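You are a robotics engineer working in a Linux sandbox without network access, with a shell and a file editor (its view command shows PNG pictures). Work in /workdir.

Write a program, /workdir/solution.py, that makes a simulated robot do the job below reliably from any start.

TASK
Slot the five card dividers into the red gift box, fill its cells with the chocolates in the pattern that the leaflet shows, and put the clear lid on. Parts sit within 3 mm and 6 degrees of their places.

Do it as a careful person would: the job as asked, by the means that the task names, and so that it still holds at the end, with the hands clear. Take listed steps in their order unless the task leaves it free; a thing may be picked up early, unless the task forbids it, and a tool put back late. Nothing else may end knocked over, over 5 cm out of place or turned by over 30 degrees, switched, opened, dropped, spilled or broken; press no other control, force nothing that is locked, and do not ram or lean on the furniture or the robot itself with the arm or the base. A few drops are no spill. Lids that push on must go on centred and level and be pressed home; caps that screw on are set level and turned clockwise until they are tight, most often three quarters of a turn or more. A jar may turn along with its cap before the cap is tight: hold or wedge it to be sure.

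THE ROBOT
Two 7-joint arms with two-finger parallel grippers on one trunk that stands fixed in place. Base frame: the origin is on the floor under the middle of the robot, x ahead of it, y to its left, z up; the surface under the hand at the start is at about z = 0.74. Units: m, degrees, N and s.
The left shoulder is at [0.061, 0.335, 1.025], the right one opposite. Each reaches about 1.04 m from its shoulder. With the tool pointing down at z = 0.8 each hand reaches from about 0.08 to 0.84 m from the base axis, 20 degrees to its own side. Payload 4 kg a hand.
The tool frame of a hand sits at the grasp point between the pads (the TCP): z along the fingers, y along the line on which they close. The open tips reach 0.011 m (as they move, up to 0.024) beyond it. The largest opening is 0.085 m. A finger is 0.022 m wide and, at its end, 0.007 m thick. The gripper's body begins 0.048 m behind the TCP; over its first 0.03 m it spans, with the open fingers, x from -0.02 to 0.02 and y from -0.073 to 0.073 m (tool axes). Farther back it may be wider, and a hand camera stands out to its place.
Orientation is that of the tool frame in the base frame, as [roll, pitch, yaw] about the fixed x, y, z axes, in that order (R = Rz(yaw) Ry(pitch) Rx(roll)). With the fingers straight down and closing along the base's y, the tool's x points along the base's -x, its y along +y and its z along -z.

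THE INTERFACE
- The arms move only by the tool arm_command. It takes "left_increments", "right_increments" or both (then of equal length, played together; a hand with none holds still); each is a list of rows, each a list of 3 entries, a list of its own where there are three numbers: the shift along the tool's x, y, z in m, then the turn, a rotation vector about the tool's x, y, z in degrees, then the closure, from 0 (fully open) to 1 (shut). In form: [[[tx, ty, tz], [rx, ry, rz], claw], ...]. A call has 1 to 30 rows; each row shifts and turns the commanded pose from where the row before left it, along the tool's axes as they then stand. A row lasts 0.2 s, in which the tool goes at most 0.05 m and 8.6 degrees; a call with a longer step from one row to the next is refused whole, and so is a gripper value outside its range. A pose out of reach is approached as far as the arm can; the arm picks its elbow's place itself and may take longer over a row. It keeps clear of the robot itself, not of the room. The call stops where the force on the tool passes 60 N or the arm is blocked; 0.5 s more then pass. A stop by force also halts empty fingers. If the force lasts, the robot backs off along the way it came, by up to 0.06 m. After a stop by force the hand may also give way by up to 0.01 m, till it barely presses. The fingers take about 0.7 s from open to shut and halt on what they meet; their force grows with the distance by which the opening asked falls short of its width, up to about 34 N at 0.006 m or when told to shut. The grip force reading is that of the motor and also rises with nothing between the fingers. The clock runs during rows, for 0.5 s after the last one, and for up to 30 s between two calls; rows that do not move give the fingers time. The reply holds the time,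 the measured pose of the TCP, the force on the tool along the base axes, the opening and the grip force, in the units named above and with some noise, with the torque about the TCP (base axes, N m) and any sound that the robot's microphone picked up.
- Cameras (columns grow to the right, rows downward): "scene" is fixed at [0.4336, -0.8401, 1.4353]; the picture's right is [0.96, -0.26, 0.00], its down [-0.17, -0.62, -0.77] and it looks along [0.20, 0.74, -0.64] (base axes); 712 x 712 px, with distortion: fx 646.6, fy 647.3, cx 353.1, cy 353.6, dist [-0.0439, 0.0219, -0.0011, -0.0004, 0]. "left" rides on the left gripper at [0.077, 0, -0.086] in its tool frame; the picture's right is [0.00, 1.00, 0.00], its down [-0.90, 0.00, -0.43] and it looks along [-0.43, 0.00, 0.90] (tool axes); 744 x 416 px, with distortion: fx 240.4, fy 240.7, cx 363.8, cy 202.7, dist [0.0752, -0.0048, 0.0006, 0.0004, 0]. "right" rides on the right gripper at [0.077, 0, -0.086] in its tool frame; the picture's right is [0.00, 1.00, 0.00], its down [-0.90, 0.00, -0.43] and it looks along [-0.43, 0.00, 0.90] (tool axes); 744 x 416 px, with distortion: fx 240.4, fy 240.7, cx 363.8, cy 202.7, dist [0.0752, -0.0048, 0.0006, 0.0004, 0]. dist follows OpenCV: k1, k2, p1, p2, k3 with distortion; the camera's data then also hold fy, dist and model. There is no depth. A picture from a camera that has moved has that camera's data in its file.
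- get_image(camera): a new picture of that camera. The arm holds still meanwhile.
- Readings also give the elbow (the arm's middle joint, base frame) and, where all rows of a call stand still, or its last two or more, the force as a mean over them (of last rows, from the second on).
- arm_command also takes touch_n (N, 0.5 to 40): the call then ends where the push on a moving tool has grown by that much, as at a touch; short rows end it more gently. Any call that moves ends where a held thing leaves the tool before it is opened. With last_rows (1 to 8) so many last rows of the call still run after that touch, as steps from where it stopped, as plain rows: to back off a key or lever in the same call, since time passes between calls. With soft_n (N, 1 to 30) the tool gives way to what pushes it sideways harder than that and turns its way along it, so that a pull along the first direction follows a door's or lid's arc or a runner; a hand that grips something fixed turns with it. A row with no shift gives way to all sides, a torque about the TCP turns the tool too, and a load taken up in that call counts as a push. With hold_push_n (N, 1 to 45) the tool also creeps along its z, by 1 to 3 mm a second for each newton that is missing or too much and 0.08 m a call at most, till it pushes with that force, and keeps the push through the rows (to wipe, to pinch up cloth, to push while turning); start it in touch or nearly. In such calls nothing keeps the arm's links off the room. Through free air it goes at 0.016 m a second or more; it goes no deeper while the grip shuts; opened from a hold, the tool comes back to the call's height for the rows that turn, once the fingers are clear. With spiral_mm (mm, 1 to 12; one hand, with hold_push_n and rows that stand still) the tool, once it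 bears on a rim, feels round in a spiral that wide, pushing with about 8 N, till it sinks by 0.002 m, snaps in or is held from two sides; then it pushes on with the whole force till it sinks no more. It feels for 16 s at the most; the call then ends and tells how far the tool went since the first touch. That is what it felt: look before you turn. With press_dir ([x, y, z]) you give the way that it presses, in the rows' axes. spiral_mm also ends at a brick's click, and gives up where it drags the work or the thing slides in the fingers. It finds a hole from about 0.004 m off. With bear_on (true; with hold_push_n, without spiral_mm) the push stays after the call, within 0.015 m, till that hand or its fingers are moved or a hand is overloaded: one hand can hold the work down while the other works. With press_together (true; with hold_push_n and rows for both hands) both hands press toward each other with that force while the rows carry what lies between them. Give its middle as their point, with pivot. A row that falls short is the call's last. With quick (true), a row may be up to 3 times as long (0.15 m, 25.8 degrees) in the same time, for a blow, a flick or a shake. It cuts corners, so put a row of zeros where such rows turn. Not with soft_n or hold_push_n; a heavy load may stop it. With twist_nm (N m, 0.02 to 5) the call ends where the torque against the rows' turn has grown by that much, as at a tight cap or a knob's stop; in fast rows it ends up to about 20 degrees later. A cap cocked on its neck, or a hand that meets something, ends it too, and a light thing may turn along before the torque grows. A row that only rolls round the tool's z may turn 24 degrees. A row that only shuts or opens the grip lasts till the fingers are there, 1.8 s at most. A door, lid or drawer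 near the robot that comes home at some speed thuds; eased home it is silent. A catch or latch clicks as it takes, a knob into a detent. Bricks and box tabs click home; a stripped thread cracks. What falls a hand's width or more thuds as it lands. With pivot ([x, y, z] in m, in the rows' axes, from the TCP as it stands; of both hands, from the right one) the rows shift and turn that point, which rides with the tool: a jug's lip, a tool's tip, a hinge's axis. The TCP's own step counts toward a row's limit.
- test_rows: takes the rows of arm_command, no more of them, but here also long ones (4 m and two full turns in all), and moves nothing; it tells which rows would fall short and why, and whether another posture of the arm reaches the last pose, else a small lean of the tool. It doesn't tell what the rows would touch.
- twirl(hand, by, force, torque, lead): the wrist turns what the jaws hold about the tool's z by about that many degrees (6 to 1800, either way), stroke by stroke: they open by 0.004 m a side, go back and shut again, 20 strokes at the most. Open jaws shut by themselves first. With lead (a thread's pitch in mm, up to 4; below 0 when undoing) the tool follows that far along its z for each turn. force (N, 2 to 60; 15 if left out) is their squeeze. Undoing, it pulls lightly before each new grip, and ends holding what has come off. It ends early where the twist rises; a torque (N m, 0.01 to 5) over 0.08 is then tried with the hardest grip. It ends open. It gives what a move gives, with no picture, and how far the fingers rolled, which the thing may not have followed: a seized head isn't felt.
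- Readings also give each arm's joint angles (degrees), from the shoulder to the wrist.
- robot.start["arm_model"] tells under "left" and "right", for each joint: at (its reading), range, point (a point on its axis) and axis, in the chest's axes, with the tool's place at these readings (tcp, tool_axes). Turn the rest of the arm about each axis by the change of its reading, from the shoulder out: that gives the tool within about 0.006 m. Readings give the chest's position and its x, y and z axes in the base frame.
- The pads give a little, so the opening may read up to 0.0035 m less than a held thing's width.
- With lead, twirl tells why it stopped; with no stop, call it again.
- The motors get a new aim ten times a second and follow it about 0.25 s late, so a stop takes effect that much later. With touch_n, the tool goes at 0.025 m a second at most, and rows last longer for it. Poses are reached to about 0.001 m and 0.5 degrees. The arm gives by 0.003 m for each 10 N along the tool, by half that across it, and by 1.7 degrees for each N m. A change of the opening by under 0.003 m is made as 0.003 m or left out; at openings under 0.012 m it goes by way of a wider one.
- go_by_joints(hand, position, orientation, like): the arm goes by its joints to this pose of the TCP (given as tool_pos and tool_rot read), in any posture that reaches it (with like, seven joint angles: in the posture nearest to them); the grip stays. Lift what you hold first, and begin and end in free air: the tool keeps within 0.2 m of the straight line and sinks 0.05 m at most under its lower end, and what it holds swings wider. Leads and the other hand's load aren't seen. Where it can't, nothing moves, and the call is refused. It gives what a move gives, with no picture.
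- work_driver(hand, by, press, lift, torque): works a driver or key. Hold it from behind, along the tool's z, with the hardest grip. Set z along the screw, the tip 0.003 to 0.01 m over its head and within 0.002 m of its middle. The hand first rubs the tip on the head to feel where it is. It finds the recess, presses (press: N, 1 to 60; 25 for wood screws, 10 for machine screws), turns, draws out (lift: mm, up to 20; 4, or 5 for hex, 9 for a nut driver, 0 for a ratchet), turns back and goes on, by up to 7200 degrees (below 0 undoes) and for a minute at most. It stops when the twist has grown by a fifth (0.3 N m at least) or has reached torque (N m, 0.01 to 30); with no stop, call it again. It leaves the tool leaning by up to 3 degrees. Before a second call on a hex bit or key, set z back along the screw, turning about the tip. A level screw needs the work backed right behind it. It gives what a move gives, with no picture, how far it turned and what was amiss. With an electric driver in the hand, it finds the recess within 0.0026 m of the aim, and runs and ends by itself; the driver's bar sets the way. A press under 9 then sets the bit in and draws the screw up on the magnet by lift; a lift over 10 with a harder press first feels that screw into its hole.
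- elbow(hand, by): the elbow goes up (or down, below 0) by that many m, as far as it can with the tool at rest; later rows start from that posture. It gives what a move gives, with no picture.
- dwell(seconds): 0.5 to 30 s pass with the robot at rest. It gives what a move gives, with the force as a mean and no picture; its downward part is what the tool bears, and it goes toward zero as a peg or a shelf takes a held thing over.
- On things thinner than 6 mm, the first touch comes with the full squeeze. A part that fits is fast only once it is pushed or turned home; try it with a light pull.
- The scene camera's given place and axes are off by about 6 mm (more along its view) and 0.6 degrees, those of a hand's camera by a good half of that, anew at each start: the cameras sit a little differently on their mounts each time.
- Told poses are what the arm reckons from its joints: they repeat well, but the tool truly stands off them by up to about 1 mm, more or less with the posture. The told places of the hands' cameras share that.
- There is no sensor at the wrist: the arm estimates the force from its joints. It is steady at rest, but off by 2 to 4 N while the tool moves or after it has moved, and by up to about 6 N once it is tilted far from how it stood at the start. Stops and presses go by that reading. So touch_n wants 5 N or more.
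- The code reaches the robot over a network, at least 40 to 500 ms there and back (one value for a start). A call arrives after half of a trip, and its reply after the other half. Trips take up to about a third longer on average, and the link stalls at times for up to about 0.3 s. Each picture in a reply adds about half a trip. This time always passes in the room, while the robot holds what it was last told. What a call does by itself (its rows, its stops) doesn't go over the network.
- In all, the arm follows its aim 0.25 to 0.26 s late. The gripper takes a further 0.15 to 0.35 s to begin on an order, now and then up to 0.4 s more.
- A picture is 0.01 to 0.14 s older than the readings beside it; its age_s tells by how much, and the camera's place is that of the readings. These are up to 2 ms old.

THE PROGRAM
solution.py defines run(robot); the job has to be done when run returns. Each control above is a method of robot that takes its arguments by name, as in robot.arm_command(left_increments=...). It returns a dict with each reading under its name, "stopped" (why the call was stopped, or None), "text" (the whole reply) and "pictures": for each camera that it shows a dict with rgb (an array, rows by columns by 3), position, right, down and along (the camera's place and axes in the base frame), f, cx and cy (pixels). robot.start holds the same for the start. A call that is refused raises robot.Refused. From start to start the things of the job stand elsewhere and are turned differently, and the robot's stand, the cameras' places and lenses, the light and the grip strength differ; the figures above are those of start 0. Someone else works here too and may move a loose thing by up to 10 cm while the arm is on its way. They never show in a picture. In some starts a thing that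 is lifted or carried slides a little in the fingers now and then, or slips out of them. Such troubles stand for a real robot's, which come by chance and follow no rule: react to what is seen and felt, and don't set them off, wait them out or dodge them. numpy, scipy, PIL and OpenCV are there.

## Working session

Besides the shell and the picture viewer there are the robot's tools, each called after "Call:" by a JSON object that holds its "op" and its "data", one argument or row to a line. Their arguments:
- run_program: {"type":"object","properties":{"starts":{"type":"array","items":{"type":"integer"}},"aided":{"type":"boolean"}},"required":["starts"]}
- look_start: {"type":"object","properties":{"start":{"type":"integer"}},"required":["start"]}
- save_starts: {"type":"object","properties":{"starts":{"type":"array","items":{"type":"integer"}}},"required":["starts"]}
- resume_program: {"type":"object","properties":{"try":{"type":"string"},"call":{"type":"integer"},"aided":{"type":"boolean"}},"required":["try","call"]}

Start 0 reads:
t: 0.0
left_tool_pos: [0.4421, 0.1244, 1.0439]
left_tool_rot: [180.0, 0.0, 179.9]
left_ft_force: [0.0, 0.0, 0.0]
left_torque: [0.0, 0.0, 0.0]
left_opening: 0.0853
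left_grasp_force: 0.0
left_joint angles: [7.5, 20.4, -29.5, 84.8, 10.1, 77.5, 142.4]
left_elbow: [0.2031, 0.317, 1.4201]
right_tool_pos: [0.5058, -0.1983, 0.982]
right_tool_rot: [-180.0, 0.0, 180.0]
right_ft_force: [0.0, 0.0, 0.0]
right_torque: [0.0, 0.0, 0.0]
right_opening: 0.0853
right_grasp_force: 0.0
right_joint angles: [-14.2, 32.8, -50.1, 86.3, 25.8, 73.0, 141.0]
right_elbow: [0.275, -0.3919, 1.381]
chest position: [0.0, 0.0, 1.0248]
chest axes: [[1.0, 0.0, 0.0], [0.0, 1.0, 0.0], [0.0, 0.0, 1.0]]
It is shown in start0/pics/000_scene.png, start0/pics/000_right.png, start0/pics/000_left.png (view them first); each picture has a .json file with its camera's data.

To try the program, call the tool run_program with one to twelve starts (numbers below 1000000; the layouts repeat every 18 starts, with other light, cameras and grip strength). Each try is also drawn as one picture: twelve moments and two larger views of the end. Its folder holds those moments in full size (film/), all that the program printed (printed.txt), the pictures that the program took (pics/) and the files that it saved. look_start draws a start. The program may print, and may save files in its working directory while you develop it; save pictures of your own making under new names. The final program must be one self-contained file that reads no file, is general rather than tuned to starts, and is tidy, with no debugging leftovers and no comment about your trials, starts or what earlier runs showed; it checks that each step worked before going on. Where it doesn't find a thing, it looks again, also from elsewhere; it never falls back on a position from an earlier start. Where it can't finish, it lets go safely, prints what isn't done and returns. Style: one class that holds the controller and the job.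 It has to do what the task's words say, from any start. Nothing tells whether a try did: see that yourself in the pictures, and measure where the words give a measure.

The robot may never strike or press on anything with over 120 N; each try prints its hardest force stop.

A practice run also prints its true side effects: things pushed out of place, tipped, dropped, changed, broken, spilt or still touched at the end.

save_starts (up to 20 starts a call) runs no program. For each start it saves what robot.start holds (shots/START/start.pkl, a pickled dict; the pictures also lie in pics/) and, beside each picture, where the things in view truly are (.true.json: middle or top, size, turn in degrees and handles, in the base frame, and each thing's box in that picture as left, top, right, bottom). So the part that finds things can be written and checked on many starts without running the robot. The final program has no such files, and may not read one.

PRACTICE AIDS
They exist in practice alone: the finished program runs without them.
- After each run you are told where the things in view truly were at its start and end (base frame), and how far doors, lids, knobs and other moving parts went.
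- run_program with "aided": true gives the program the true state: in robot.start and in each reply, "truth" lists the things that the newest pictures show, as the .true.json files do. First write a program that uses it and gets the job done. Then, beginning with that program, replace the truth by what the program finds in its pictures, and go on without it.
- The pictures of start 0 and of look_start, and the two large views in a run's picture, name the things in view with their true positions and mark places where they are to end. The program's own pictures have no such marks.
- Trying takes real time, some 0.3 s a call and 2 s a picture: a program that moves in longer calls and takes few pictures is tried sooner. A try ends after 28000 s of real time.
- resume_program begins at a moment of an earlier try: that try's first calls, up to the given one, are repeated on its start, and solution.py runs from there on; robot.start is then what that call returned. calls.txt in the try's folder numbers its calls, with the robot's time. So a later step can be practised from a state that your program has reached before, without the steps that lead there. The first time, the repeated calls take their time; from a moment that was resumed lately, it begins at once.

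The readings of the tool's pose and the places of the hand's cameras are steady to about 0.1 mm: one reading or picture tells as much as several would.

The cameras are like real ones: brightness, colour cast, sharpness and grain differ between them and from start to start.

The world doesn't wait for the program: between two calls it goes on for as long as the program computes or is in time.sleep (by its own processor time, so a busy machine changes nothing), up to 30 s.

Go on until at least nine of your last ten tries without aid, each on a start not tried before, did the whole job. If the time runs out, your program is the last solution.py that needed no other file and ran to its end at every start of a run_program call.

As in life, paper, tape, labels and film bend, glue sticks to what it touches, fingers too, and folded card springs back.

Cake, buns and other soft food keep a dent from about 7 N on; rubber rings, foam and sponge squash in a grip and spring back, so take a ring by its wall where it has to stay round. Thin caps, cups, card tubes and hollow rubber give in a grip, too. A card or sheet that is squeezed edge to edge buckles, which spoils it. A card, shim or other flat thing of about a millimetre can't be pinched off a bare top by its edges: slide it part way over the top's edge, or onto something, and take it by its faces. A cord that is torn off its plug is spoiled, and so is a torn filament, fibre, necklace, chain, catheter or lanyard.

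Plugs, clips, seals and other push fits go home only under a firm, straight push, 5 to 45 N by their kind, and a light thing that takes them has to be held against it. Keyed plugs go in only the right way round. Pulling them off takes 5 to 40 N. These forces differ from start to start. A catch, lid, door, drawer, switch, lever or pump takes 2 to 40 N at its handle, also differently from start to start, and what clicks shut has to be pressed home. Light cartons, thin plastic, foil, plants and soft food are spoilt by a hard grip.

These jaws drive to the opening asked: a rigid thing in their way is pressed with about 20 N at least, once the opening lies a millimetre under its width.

```bash
cd /workdir; ls -laR . | head -50; cat start0/pics/*.json; nproc; free -g; python3 -c "import cv2, scipy, numpy; print(cv2.__version__, scipy.__version__, numpy.__version__)"; python3 --version
```

```text
.:
total 16
drwxr-xr-x  4 agent agent 4096 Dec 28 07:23 .
drwxr-xr-x 22 root  root  4096 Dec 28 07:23 ..
drwxr-xr-x  2 agent agent 4096 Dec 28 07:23 pics
drwxr-xr-x  3 agent agent 4096 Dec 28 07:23 start0

./pics:
total 8
drwxr-xr-x 2 agent agent 4096 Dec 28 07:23 .
drwxr-xr-x 4 agent agent 4096 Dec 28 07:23 ..

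./start0:
total 12
drwxr-xr-x 3 agent agent 4096 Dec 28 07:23 .
drwxr-xr-x 4 agent agent 4096 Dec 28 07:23 ..
drwxr-xr-x 2 agent agent 4096 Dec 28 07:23 pics

./start0/pics:
total 1492
drwxr-xr-x 2 agent agent   4096 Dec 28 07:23 .
drwxr-xr-x 3 agent agent   4096 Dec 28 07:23 ..
-rw-r--r-- 1 agent agent    272 Jan  1  1970 000_left.json
-rw-r--r-- 1 agent agent 451336 Jan  1  1970 000_left.png
-rw-r--r-- 1 agent agent    275 Jan  1  1970 000_right.json
-rw-r--r-- 1 agent agent 394500 Jan  1  1970 000_right.png
-rw-r--r-- 1 agent agent    279 Jan  1  1970 000_scene.json
-rw-r--r-- 1 agent agent 651442 Jan  1  1970 000_scene.png
{"position": [0.3656, 0.1243, 1.1298], "right": [0.0031, 1.0, -0.0], "down": [0.9024, -0.0028, 0.4308], "along": [0.4308, -0.0013, -0.9024], "f": 240.4, "cx": 363.8, "cy": 202.7, "fy": 240.7, "dist": [0.0752, -0.0048, 0.0006, 0.0004, 0], "model": "radial", "age_s": 0.083}{"position": [0.4283, -0.198, 1.0684], "right": [0.0009, 1.0, -0.0001], "down": [0.9021, -0.0007, 0.4316], "along": [0.4316, -0.0005, -0.9021], "f": 240.4, "cx": 363.8, "cy": 202.7, "fy": 240.7, "dist": [0.0752, -0.0048, 0.0006, 0.0004, 0], "model": "radial", "age_s": 0.091}{"position": [0.4336, -0.8401, 1.4353], "right": [0.9644, -0.2643, 0.0], "down": [-0.1691, -0.6169, -0.7687], "along": [0.2032, 0.7413, -0.6396], "f": 646.6, "cx": 353.1, "cy": 353.6, "fy": 647.3, "dist": [-0.0439, 0.0219, -0.0011, -0.0004, 0], "model": "radial", "age_s": 0.096}2
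               total        used        free      shared  buff/cache   available
Mem:               3           0           3           0           0           3
Swap:              0           0           0
4.12.0 1.16.1 2.3.5
Python 3.13.15
```

View /workdir/start0/pics/000_scene.png

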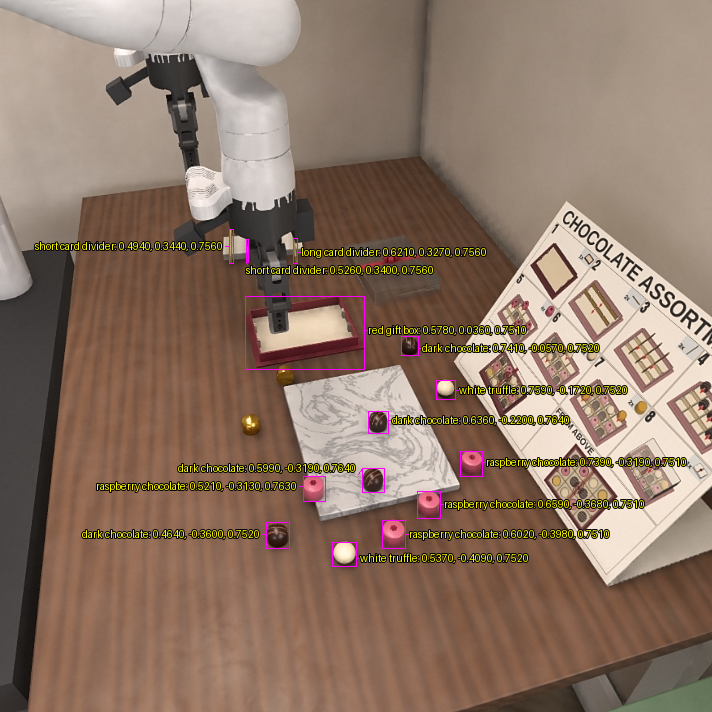

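View /workdir/start0/pics/000_right.png

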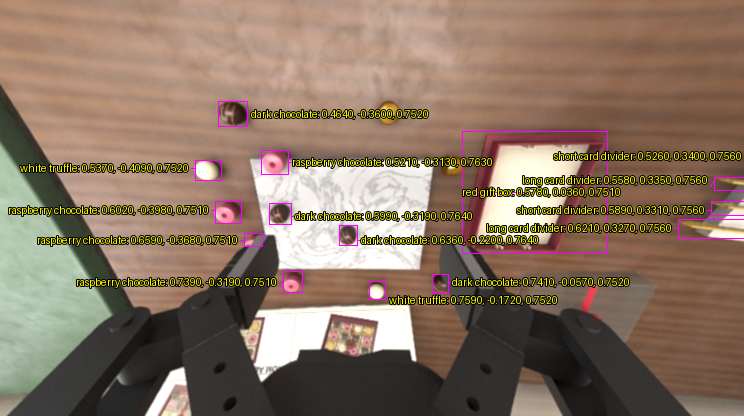

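View /workdir/start0/pics/000_left.png

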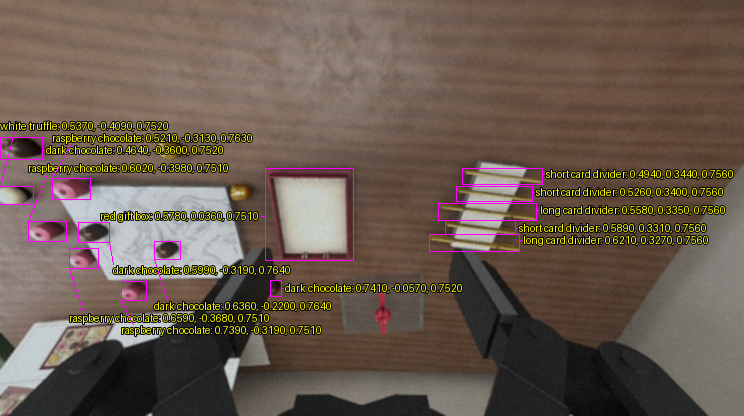

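Call:
{"op": "save_starts", "data": {
  "starts": [0,1,2,3,4,5,6,7,8,9,10,11,12,13,14,15,16,17]
}}

```text
shots/0: start.pkl, pics/000_scene.true.json, pics/000_right.true.json, pics/000_left.true.json
shots/1: start.pkl, pics/000_scene.true.json, pics/000_right.true.json, pics/000_left.true.json
shots/2: start.pkl, pics/000_scene.true.json, pics/000_right.true.json, pics/000_left.true.json
shots/3: start.pkl, pics/000_scene.true.json, pics/000_right.true.json, pics/000_left.true.json
shots/4: start.pkl, pics/000_scene.true.json, pics/000_right.true.json, pics/000_left.true.json
shots/5: start.pkl, pics/000_scene.true.json, pics/000_right.true.json, pics/000_left.true.json
shots/6: start.pkl, pics/000_scene.true.json, pics/000_right.true.json, pics/000_left.true.json
shots/7: start.pkl, pics/000_scene.true.json, pics/000_right.true.json, pics/000_left.true.json
shots/8: start.pkl, pics/000_scene.true.json, pics/000_right.true.json, pics/000_left.true.json
shots/9: start.pkl, pics/000_scene.true.json, pics/000_right.true.json, pics/000_left.true.json
shots/10: start.pkl, pics/000_scene.true.json, pics/000_right.true.json, pics/000_left.true.json
shots/11: start.pkl, pics/000_scene.true.json, pics/000_right.true.json, pics/000_left.true.json
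shots/12: start.pkl, pics/000_scene.true.json, pics/000_right.true.json, pics/000_left.true.json
shots/13: start.pkl, pics/000_scene.true.json, pics/000_right.true.json, pics/000_left.true.json
shots/14: start.pkl, pics/000_scene.true.json, pics/000_right.true.json, pics/000_left.true.json
shots/15: start.pkl, pics/000_scene.true.json, pics/000_right.true.json, pics/000_left.true.json
shots/16: start.pkl, pics/000_scene.true.json, pics/000_right.true.json, pics/000_left.true.json
shots/17: start.pkl, pics/000_scene.true.json, pics/000_right.true.json, pics/000_left.true.json
```

```bash
cd /workdir; ls -la shots/0 shots/0/pics; cat shots/0/pics/000_scene.true.json; echo; cat shots/0/pics/000_left.true.json; python3 -c "
import pickle
d=pickle.load(open('shots/0/start.pkl','rb'))
for k,v in d.items():
    if k=='pictures':
        for c,p in v.items(): print(c,{a:(b if a!='rgb' else b.shape) for a,b in p.items()})
    else: print(k,v)
"
```

```text
shots/0:
total 3316
drwxr-xr-x  3 agent agent    4096 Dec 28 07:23 .
drwxr-xr-x 20 agent agent    4096 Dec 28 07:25 ..
drwxr-xr-x  2 agent agent    4096 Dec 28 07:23 pics
-rw-r--r--  1 agent agent 3382782 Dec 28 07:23 start.pkl

shots/0/pics:
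total 1472
drwxr-xr-x 2 agent agent   4096 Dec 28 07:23 .
drwxr-xr-x 3 agent agent   4096 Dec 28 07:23 ..
-rw-r--r-- 1 agent agent    272 Jan  1  1970 000_left.json
-rw-r--r-- 1 agent agent 445291 Jan  1  1970 000_left.png
-rw-r--r-- 1 agent agent   2834 Jan  1  1970 000_left.true.json
-rw-r--r-- 1 agent agent    275 Jan  1  1970 000_right.json
-rw-r--r-- 1 agent agent 376557 Jan  1  1970 000_right.png
-rw-r--r-- 1 agent agent   2846 Jan  1  1970 000_right.true.json
-rw-r--r-- 1 agent agent    279 Jan  1  1970 000_scene.json
-rw-r--r-- 1 agent agent 649721 Jan  1  1970 000_scene.png
-rw-r--r-- 1 agent agent   2817 Jan  1  1970 000_scene.true.json
{"time_s": 0.0, "things": [{"name": "red gift box", "centre": [0.578, 0.036, 0.751], "size": [0.181, 0.141, 0.022], "yaw": 180.0, "tilt": 0, "foot_top_z": [0.74, 0.762], "box": [245, 296, 364, 369]}, {"name": "long card divider", "centre": [0.621, 0.327, 0.756], "size": [0.158, 0.002, 0.016], "yaw": -98.0, "tilt": 0, "foot_top_z": [0.748, 0.764], "box": [293, 238, 297, 263]}, {"name": "long card divider", "centre": [0.558, 0.335, 0.756], "size": [0.158, 0.002, 0.016], "yaw": -98.0, "tilt": 0, "foot_top_z": [0.748, 0.764]}, {"name": "short card divider", "centre": [0.494, 0.344, 0.756], "size": [0.118, 0.002, 0.016], "yaw": -98.0, "tilt": 0, "foot_top_z": [0.748, 0.764], "box": [229, 229, 233, 263]}, {"name": "short card divider", "centre": [0.526, 0.34, 0.756], "size": [0.118, 0.002, 0.016], "yaw": -98.0, "tilt": 0, "foot_top_z": [0.748, 0.764], "box": [246, 239, 248, 262]}, {"name": "short card divider", "centre": [0.589, 0.331, 0.756], "size": [0.118, 0.002, 0.016], "yaw": -98.0, "tilt": 0, "foot_top_z": [0.748, 0.764]}, {"name": "dark chocolate", "centre": [0.464, -0.36, 0.752], "size": [0.028, 0.028, 0.024], "yaw": 159.0, "tilt":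 0, "foot_top_z": [0.74, 0.764], "box": [266, 522, 289, 548]}, {"name": "dark chocolate", "centre": [0.599, -0.319, 0.764], "size": [0.028, 0.028, 0.024], "yaw": 15.0, "tilt": 0, "foot_top_z": [0.752, 0.776], "box": [362, 468, 384, 492]}, {"name": "dark chocolate", "centre": [0.741, -0.057, 0.752], "size": [0.028, 0.028, 0.024], "yaw": 70.0, "tilt": 0, "foot_top_z": [0.74, 0.764], "box": [401, 336, 418, 355]}, {"name": "dark chocolate", "centre": [0.636, -0.22, 0.764], "size": [0.028, 0.028, 0.024], "yaw": 30.0, "tilt": 0, "foot_top_z": [0.752, 0.776], "box": [368, 411, 388, 433]}, {"name": "raspberry chocolate", "centre": [0.659, -0.368, 0.751], "size": [0.028, 0.028, 0.022], "yaw": -161.0, "tilt": 0, "foot_top_z": [0.74, 0.762], "box": [417, 491, 440, 518]}, {"name": "raspberry chocolate", "centre": [0.739, -0.319, 0.751], "size": [0.028, 0.028, 0.022], "yaw": -47.0, "tilt": 0, "foot_top_z": [0.74, 0.762], "box": [460, 451, 482, 476]}, {"name": "raspberry chocolate", "centre": [0.602, -0.398, 0.751], "size": [0.028, 0.028, 0.022], "yaw": 58.0, "tilt": 0, "foot_top_z": [0.74, 0.762], "box": [382, 520, 405, 548]}, {"name": "raspberry chocolate", "centre": [0.521, -0.313, 0.763], "size": [0.028, 0.028, 0.022], "yaw": -77.0, "tilt": 0, "foot_top_z": [0.752, 0.774], "box": [303, 476, 325, 501]}, {"name": "white truffle", "centre": [0.759, -0.172, 0.752], "size": [0.028, 0.028, 0.024], "yaw": -136.0, "tilt": 0, "foot_top_z": [0.74, 0.764], "box": [436, 380, 455, 399]}, {"name": "white truffle", "centre": [0.537, -0.409, 0.752], "size": [0.028, 0.028, 0.024], "yaw": -176.0, "tilt": 0, "foot_top_z": [0.74, 0.764], "box": [332, 542, 356, 566]}]}
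{"time_s": 0.0, "things": [{"name": "red gift box", "centre": [0.578, 0.036, 0.751], "size": [0.181, 0.141, 0.022], "yaw": 180.0, "tilt": 0, "foot_top_z": [0.74, 0.762], "box": [265, 168, 353, 260]}, {"name": "long card divider", "centre": [0.621, 0.327, 0.756], "size": [0.158, 0.002, 0.016], "yaw": -98.0, "tilt": 0, "foot_top_z": [0.748, 0.764], "box": [429, 234, 519, 251]}, {"name": "long card divider", "centre": [0.558, 0.335, 0.756], "size": [0.158, 0.002, 0.016], "yaw": -98.0, "tilt": 0, "foot_top_z": [0.748, 0.764], "box": [438, 203, 536, 220]}, {"name": "short card divider", "centre": [0.494, 0.344, 0.756], "size": [0.118, 0.002, 0.016], "yaw": -98.0, "tilt": 0, "foot_top_z": [0.748, 0.764], "box": [462, 168, 542, 184]}, {"name": "short card divider", "centre": [0.526, 0.34, 0.756], "size": [0.118, 0.002, 0.016], "yaw": -98.0, "tilt": 0, "foot_top_z": [0.748, 0.764], "box": [456, 186, 532, 201]}, {"name": "short card divider", "centre": [0.589, 0.331, 0.756], "size": [0.118, 0.002, 0.016], "yaw": -98.0, "tilt": 0, "foot_top_z": [0.748, 0.764], "box": [445, 220, 515, 234]}, {"name": "dark chocolate", "centre": [0.464, -0.36, 0.752], "size": [0.028, 0.028, 0.024], "yaw": 159.0, "tilt": 0, "foot_top_z": [0.74, 0.764], "box": [0, 137, 42, 159]}, {"name": "dark chocolate", "centre": [0.599, -0.319, 0.764], "size": [0.028, 0.028, 0.024], "yaw": 15.0, "tilt": 0, "foot_top_z": [0.752, 0.776], "box": [78, 222, 109, 242]}, {"name": "dark chocolate", "centre": [0.741, -0.057, 0.752], "size": [0.028, 0.028, 0.024], "yaw": 70.0, "tilt": 0, "foot_top_z": [0.74, 0.764], "box": [270, 280, 281, 296]}, {"name": "dark chocolate", "centre": [0.636, -0.22, 0.764], "size": [0.028, 0.028, 0.024], "yaw": 30.0, "tilt": 0, "foot_top_z": [0.752, 0.776], "box": [154, 241, 180, 259]}, {"name":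 "raspberry chocolate", "centre": [0.659, -0.368, 0.751], "size": [0.028, 0.028, 0.022], "yaw": -161.0, "tilt": 0, "foot_top_z": [0.74, 0.762], "box": [69, 248, 98, 268]}, {"name": "raspberry chocolate", "centre": [0.739, -0.319, 0.751], "size": [0.028, 0.028, 0.022], "yaw": -47.0, "tilt": 0, "foot_top_z": [0.74, 0.762], "box": [121, 281, 146, 300]}, {"name": "raspberry chocolate", "centre": [0.602, -0.398, 0.751], "size": [0.028, 0.028, 0.022], "yaw": 58.0, "tilt": 0, "foot_top_z": [0.74, 0.762], "box": [28, 221, 66, 241]}, {"name": "raspberry chocolate", "centre": [0.521, -0.313, 0.763], "size": [0.028, 0.028, 0.022], "yaw": -77.0, "tilt": 0, "foot_top_z": [0.752, 0.774], "box": [52, 178, 90, 199]}, {"name": "white truffle", "centre": [0.759, -0.172, 0.752], "size": [0.028, 0.028, 0.024], "yaw": -136.0, "tilt": 0, "foot_top_z": [0.74, 0.764]}, {"name": "white truffle", "centre": [0.537, -0.409, 0.752], "size": [0.028, 0.028, 0.024], "yaw": -176.0, "tilt": 0, "foot_top_z": [0.74, 0.764], "box": [-5, 186, 33, 204]}]}stopped None
text t: 0.0
left_tool_pos: [0.4421, 0.1244, 1.0439]
left_tool_rot: [180.0, 0.0, 179.9]
left_ft_force: [0.0, 0.0, 0.0]
left_torque: [0.0, 0.0, 0.0]
left_opening: 0.0853
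left_grasp_force: 0.0
left_joint angles: [7.5, 20.4, -29.5, 84.8, 10.1, 77.5, 142.4]
left_elbow: [0.2031, 0.317, 1.4201]
right_tool_pos: [0.5058, -0.1983, 0.982]
right_tool_rot: [-180.0, 0.0, 180.0]
right_ft_force: [0.0, 0.0, 0.0]
right_torque: [0.0, 0.0, 0.0]
right_opening: 0.0853
right_grasp_force: 0.0
right_joint angles: [-14.2, 32.8, -50.1, 86.3, 25.8, 73.0, 141.0]
right_elbow: [0.275, -0.3919, 1.381]
chest position: [0.0, 0.0, 1.0248]
chest axes: [[1.0, 0.0, 0.0], [0.0, 1.0, 0.0], [0.0, 0.0, 1.0]]
t 0.0
left_tool_pos [0.4421, 0.1244, 1.0439]
left_tool_rot [180.0, 0.0, 179.9]
left_ft_force [0.0, 0.0, 0.0]
left_torque [0.0, 0.0, 0.0]
left_opening 0.0853
left_grasp_force 0.0
left_joint angles [7.5, 20.4, -29.5, 84.8, 10.1, 77.5, 142.4]
left_elbow [0.2031, 0.317, 1.4201]
right_tool_pos [0.5058, -0.1983, 0.982]
right_tool_rot [-180.0, 0.0, 180.0]
right_ft_force [0.0, 0.0, 0.0]
right_torque [0.0, 0.0, 0.0]
right_opening 0.0853
right_grasp_force 0.0
right_joint angles [-14.2, 32.8, -50.1, 86.3, 25.8, 73.0, 141.0]
right_elbow [0.275, -0.3919, 1.381]
chest position [0.0, 0.0, 1.0248]
chest axes [[1.0, 0.0, 0.0], [0.0, 1.0, 0.0], [0.0, 0.0, 1.0]]
scene {'position': array([ 0.4336, -0.8401,  1.4353]), 'right': array([ 0.9644, -0.2643,  0.    ]), 'down': array([-0.1691, -0.6169, -0.7687]), 'along': array([ 0.2032,  0.7413, -0.6396]), 'f': 646.6, 'cx': 353.1, 'cy': 353.6, 'fy': 647.3, 'dist': array([-0.0439,  0.0219, -0.0011, -0.0004,  0.    ]), 'model': 'radial', 'age_s': 0.096, 'rgb': (712, 712, 3)}
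right {'position': array([ 0.4283, -0.198 ,  1.0684]), 'right': array([ 9.e-04,  1.e+00, -1.e-04]), 'down': array([ 9.021e-01, -7.000e-04,  4.316e-01]), 'along': array([ 4.316e-01, -5.000e-04, -9.021e-01]), 'f': 240.4, 'cx': 363.8, 'cy': 202.7, 'fy': 240.7, 'dist': array([ 0.0752, -0.0048,  0.0006,  0.0004,  0.    ]), 'model': 'radial', 'age_s': 0.091, 'rgb': (416, 744, 3)}
left {'position': array([0.3656, 0.1243, 1.1298]), 'right': array([ 0.0031,  1.    , -0.    ]), 'down': array([ 0.9024, -0.0028,  0.4308]), 'along': array([ 0.4308, -0.0013, -0.9024]), 'f': 240.4, 'cx': 363.8, 'cy': 202.7, 'fy': 240.7, 'dist': array([ 0.0752, -0.0048,  0.0006,  0.0004,  0.    ]), 'model': 'radial', 'age_s': 0.083, 'rgb': (416, 744, 3)}
arm_model {'left': {'at': [7.54, 20.39, -29.5, 84.77, 10.11, 77.53, 142.44], 'range': [[-175.0, 175.0], [-126.0, 126.0], [-175.0, 175.0], [2.0, 145.0], [-175.0, 175.0], [-117.0, 117.0], [-175.0, 175.0]], 'point': [[0.06, 0.33, -0.1284], [0.0607, 0.3353, 0.0], [0.1342, 0.332, 0.1972], [0.2032, 0.3173, 0.3955], [0.3606, 0.1878, 0.3514], [0.4423, 0.1244, 0.3285], [0.4421, 0.1243, 0.1611]], 'axis': [[0.0, 0.0, -1.0], [0.1312, 0.9914, 0.0], [0.3454, -0.0457, 0.9373], [0.5718, 0.8023, -0.1716], [0.7725, -0.5969, -0.2165], [0.6114, 0.7913, -0.0002], [-0.0006, 0.0002, -1.0]], 'slides': [False, False, False, False, False, False, False], 'tcp': [0.4421, 0.1243, 0.019], 'tool_axes': [[-1.0, 0.0022, 0.0006], [0.0022, 1.0, 0.0002], [-0.0006, 0.0002, -1.0]]}, 'right': {'at': [-14.2, 32.84, -50.07, 86.28, 25.78, 72.96, 141.03], 'range': [[-175.0, 175.0], [-126.0, 126.0], [-175.0, 175.0], [2.0, 145.0], [-175.0, 175.0], [-117.0, 117.0], [-175.0, 175.0]], 'point': [[0.06, -0.33, -0.1284], [0.0587, -0.3352, 0.0], [0.1677, -0.3694, 0.1768], [0.2754, -0.3924, 0.3562], [0.4273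, -0.2621, 0.2978], [0.506, -0.1983, 0.2668], [0.5059, -0.1981, 0.0993]], 'axis': [[0.0, 0.0, 1.0], [0.2454, 0.9694, 0.0], [-0.5258, 0.1331, -0.8402], [-0.4671, 0.7803, 0.4159], [-0.7435, -0.6012, 0.2928], [-0.6288, 0.7776, 0.0001], [-0.0002, -0.0003, 1.0]], 'slides': [False, False, False, False, False, False, False], 'tcp': [0.5059, -0.1981, -0.0427], 'tool_axes': [[-1.0, 0.0001, -0.0002], [0.0001, 1.0, 0.0003], [0.0002, 0.0003, -1.0]]}}
```

```bash
cd /workdir; mkdir -p v; python3 -c "
import cv2,numpy as np
for k in range(3):
    ims=[cv2.imread(f'shots/{i}/pics/000_scene.png') for i in range(k*6,k*6+6)]
    print([i.shape for i in ims])
    ims=[cv2.resize(i,(660,660)) for i in ims]
    for j,i in enumerate(ims): cv2.putText(i,str(k*6+j),(10,30),0,1,(0,255,0),2)
    cv2.imwrite(f'v/m{k}.jpg',np.vstack([np.hstack(ims[:3]),np.hstack(ims[3:])]))
im=cv2.imread('shots/0/pics/000_scene.png')
cv2.imwrite('v/a.png',cv2.resize(im[190:600,440:712],None,fx=3.5,fy=3.5,interpolation=cv2.INTER_CUBIC))
cv2.imwrite('v/b.png',cv2.resize(im[210:390,200:460],None,fx=5,fy=5,interpolation=cv2.INTER_CUBIC))
"
```

```text
[(712, 712, 3), (712, 712, 3), (712, 712, 3), (712, 712, 3), (712, 712, 3), (712, 712, 3)]
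[(712, 712, 3), (712, 712, 3), (712, 712, 3), (712, 712, 3), (712, 712, 3), (712, 712, 3)]
[(712, 712, 3), (712, 712, 3), (712, 712, 3), (712, 712, 3), (712, 712, 3), (712, 712, 3)]
```

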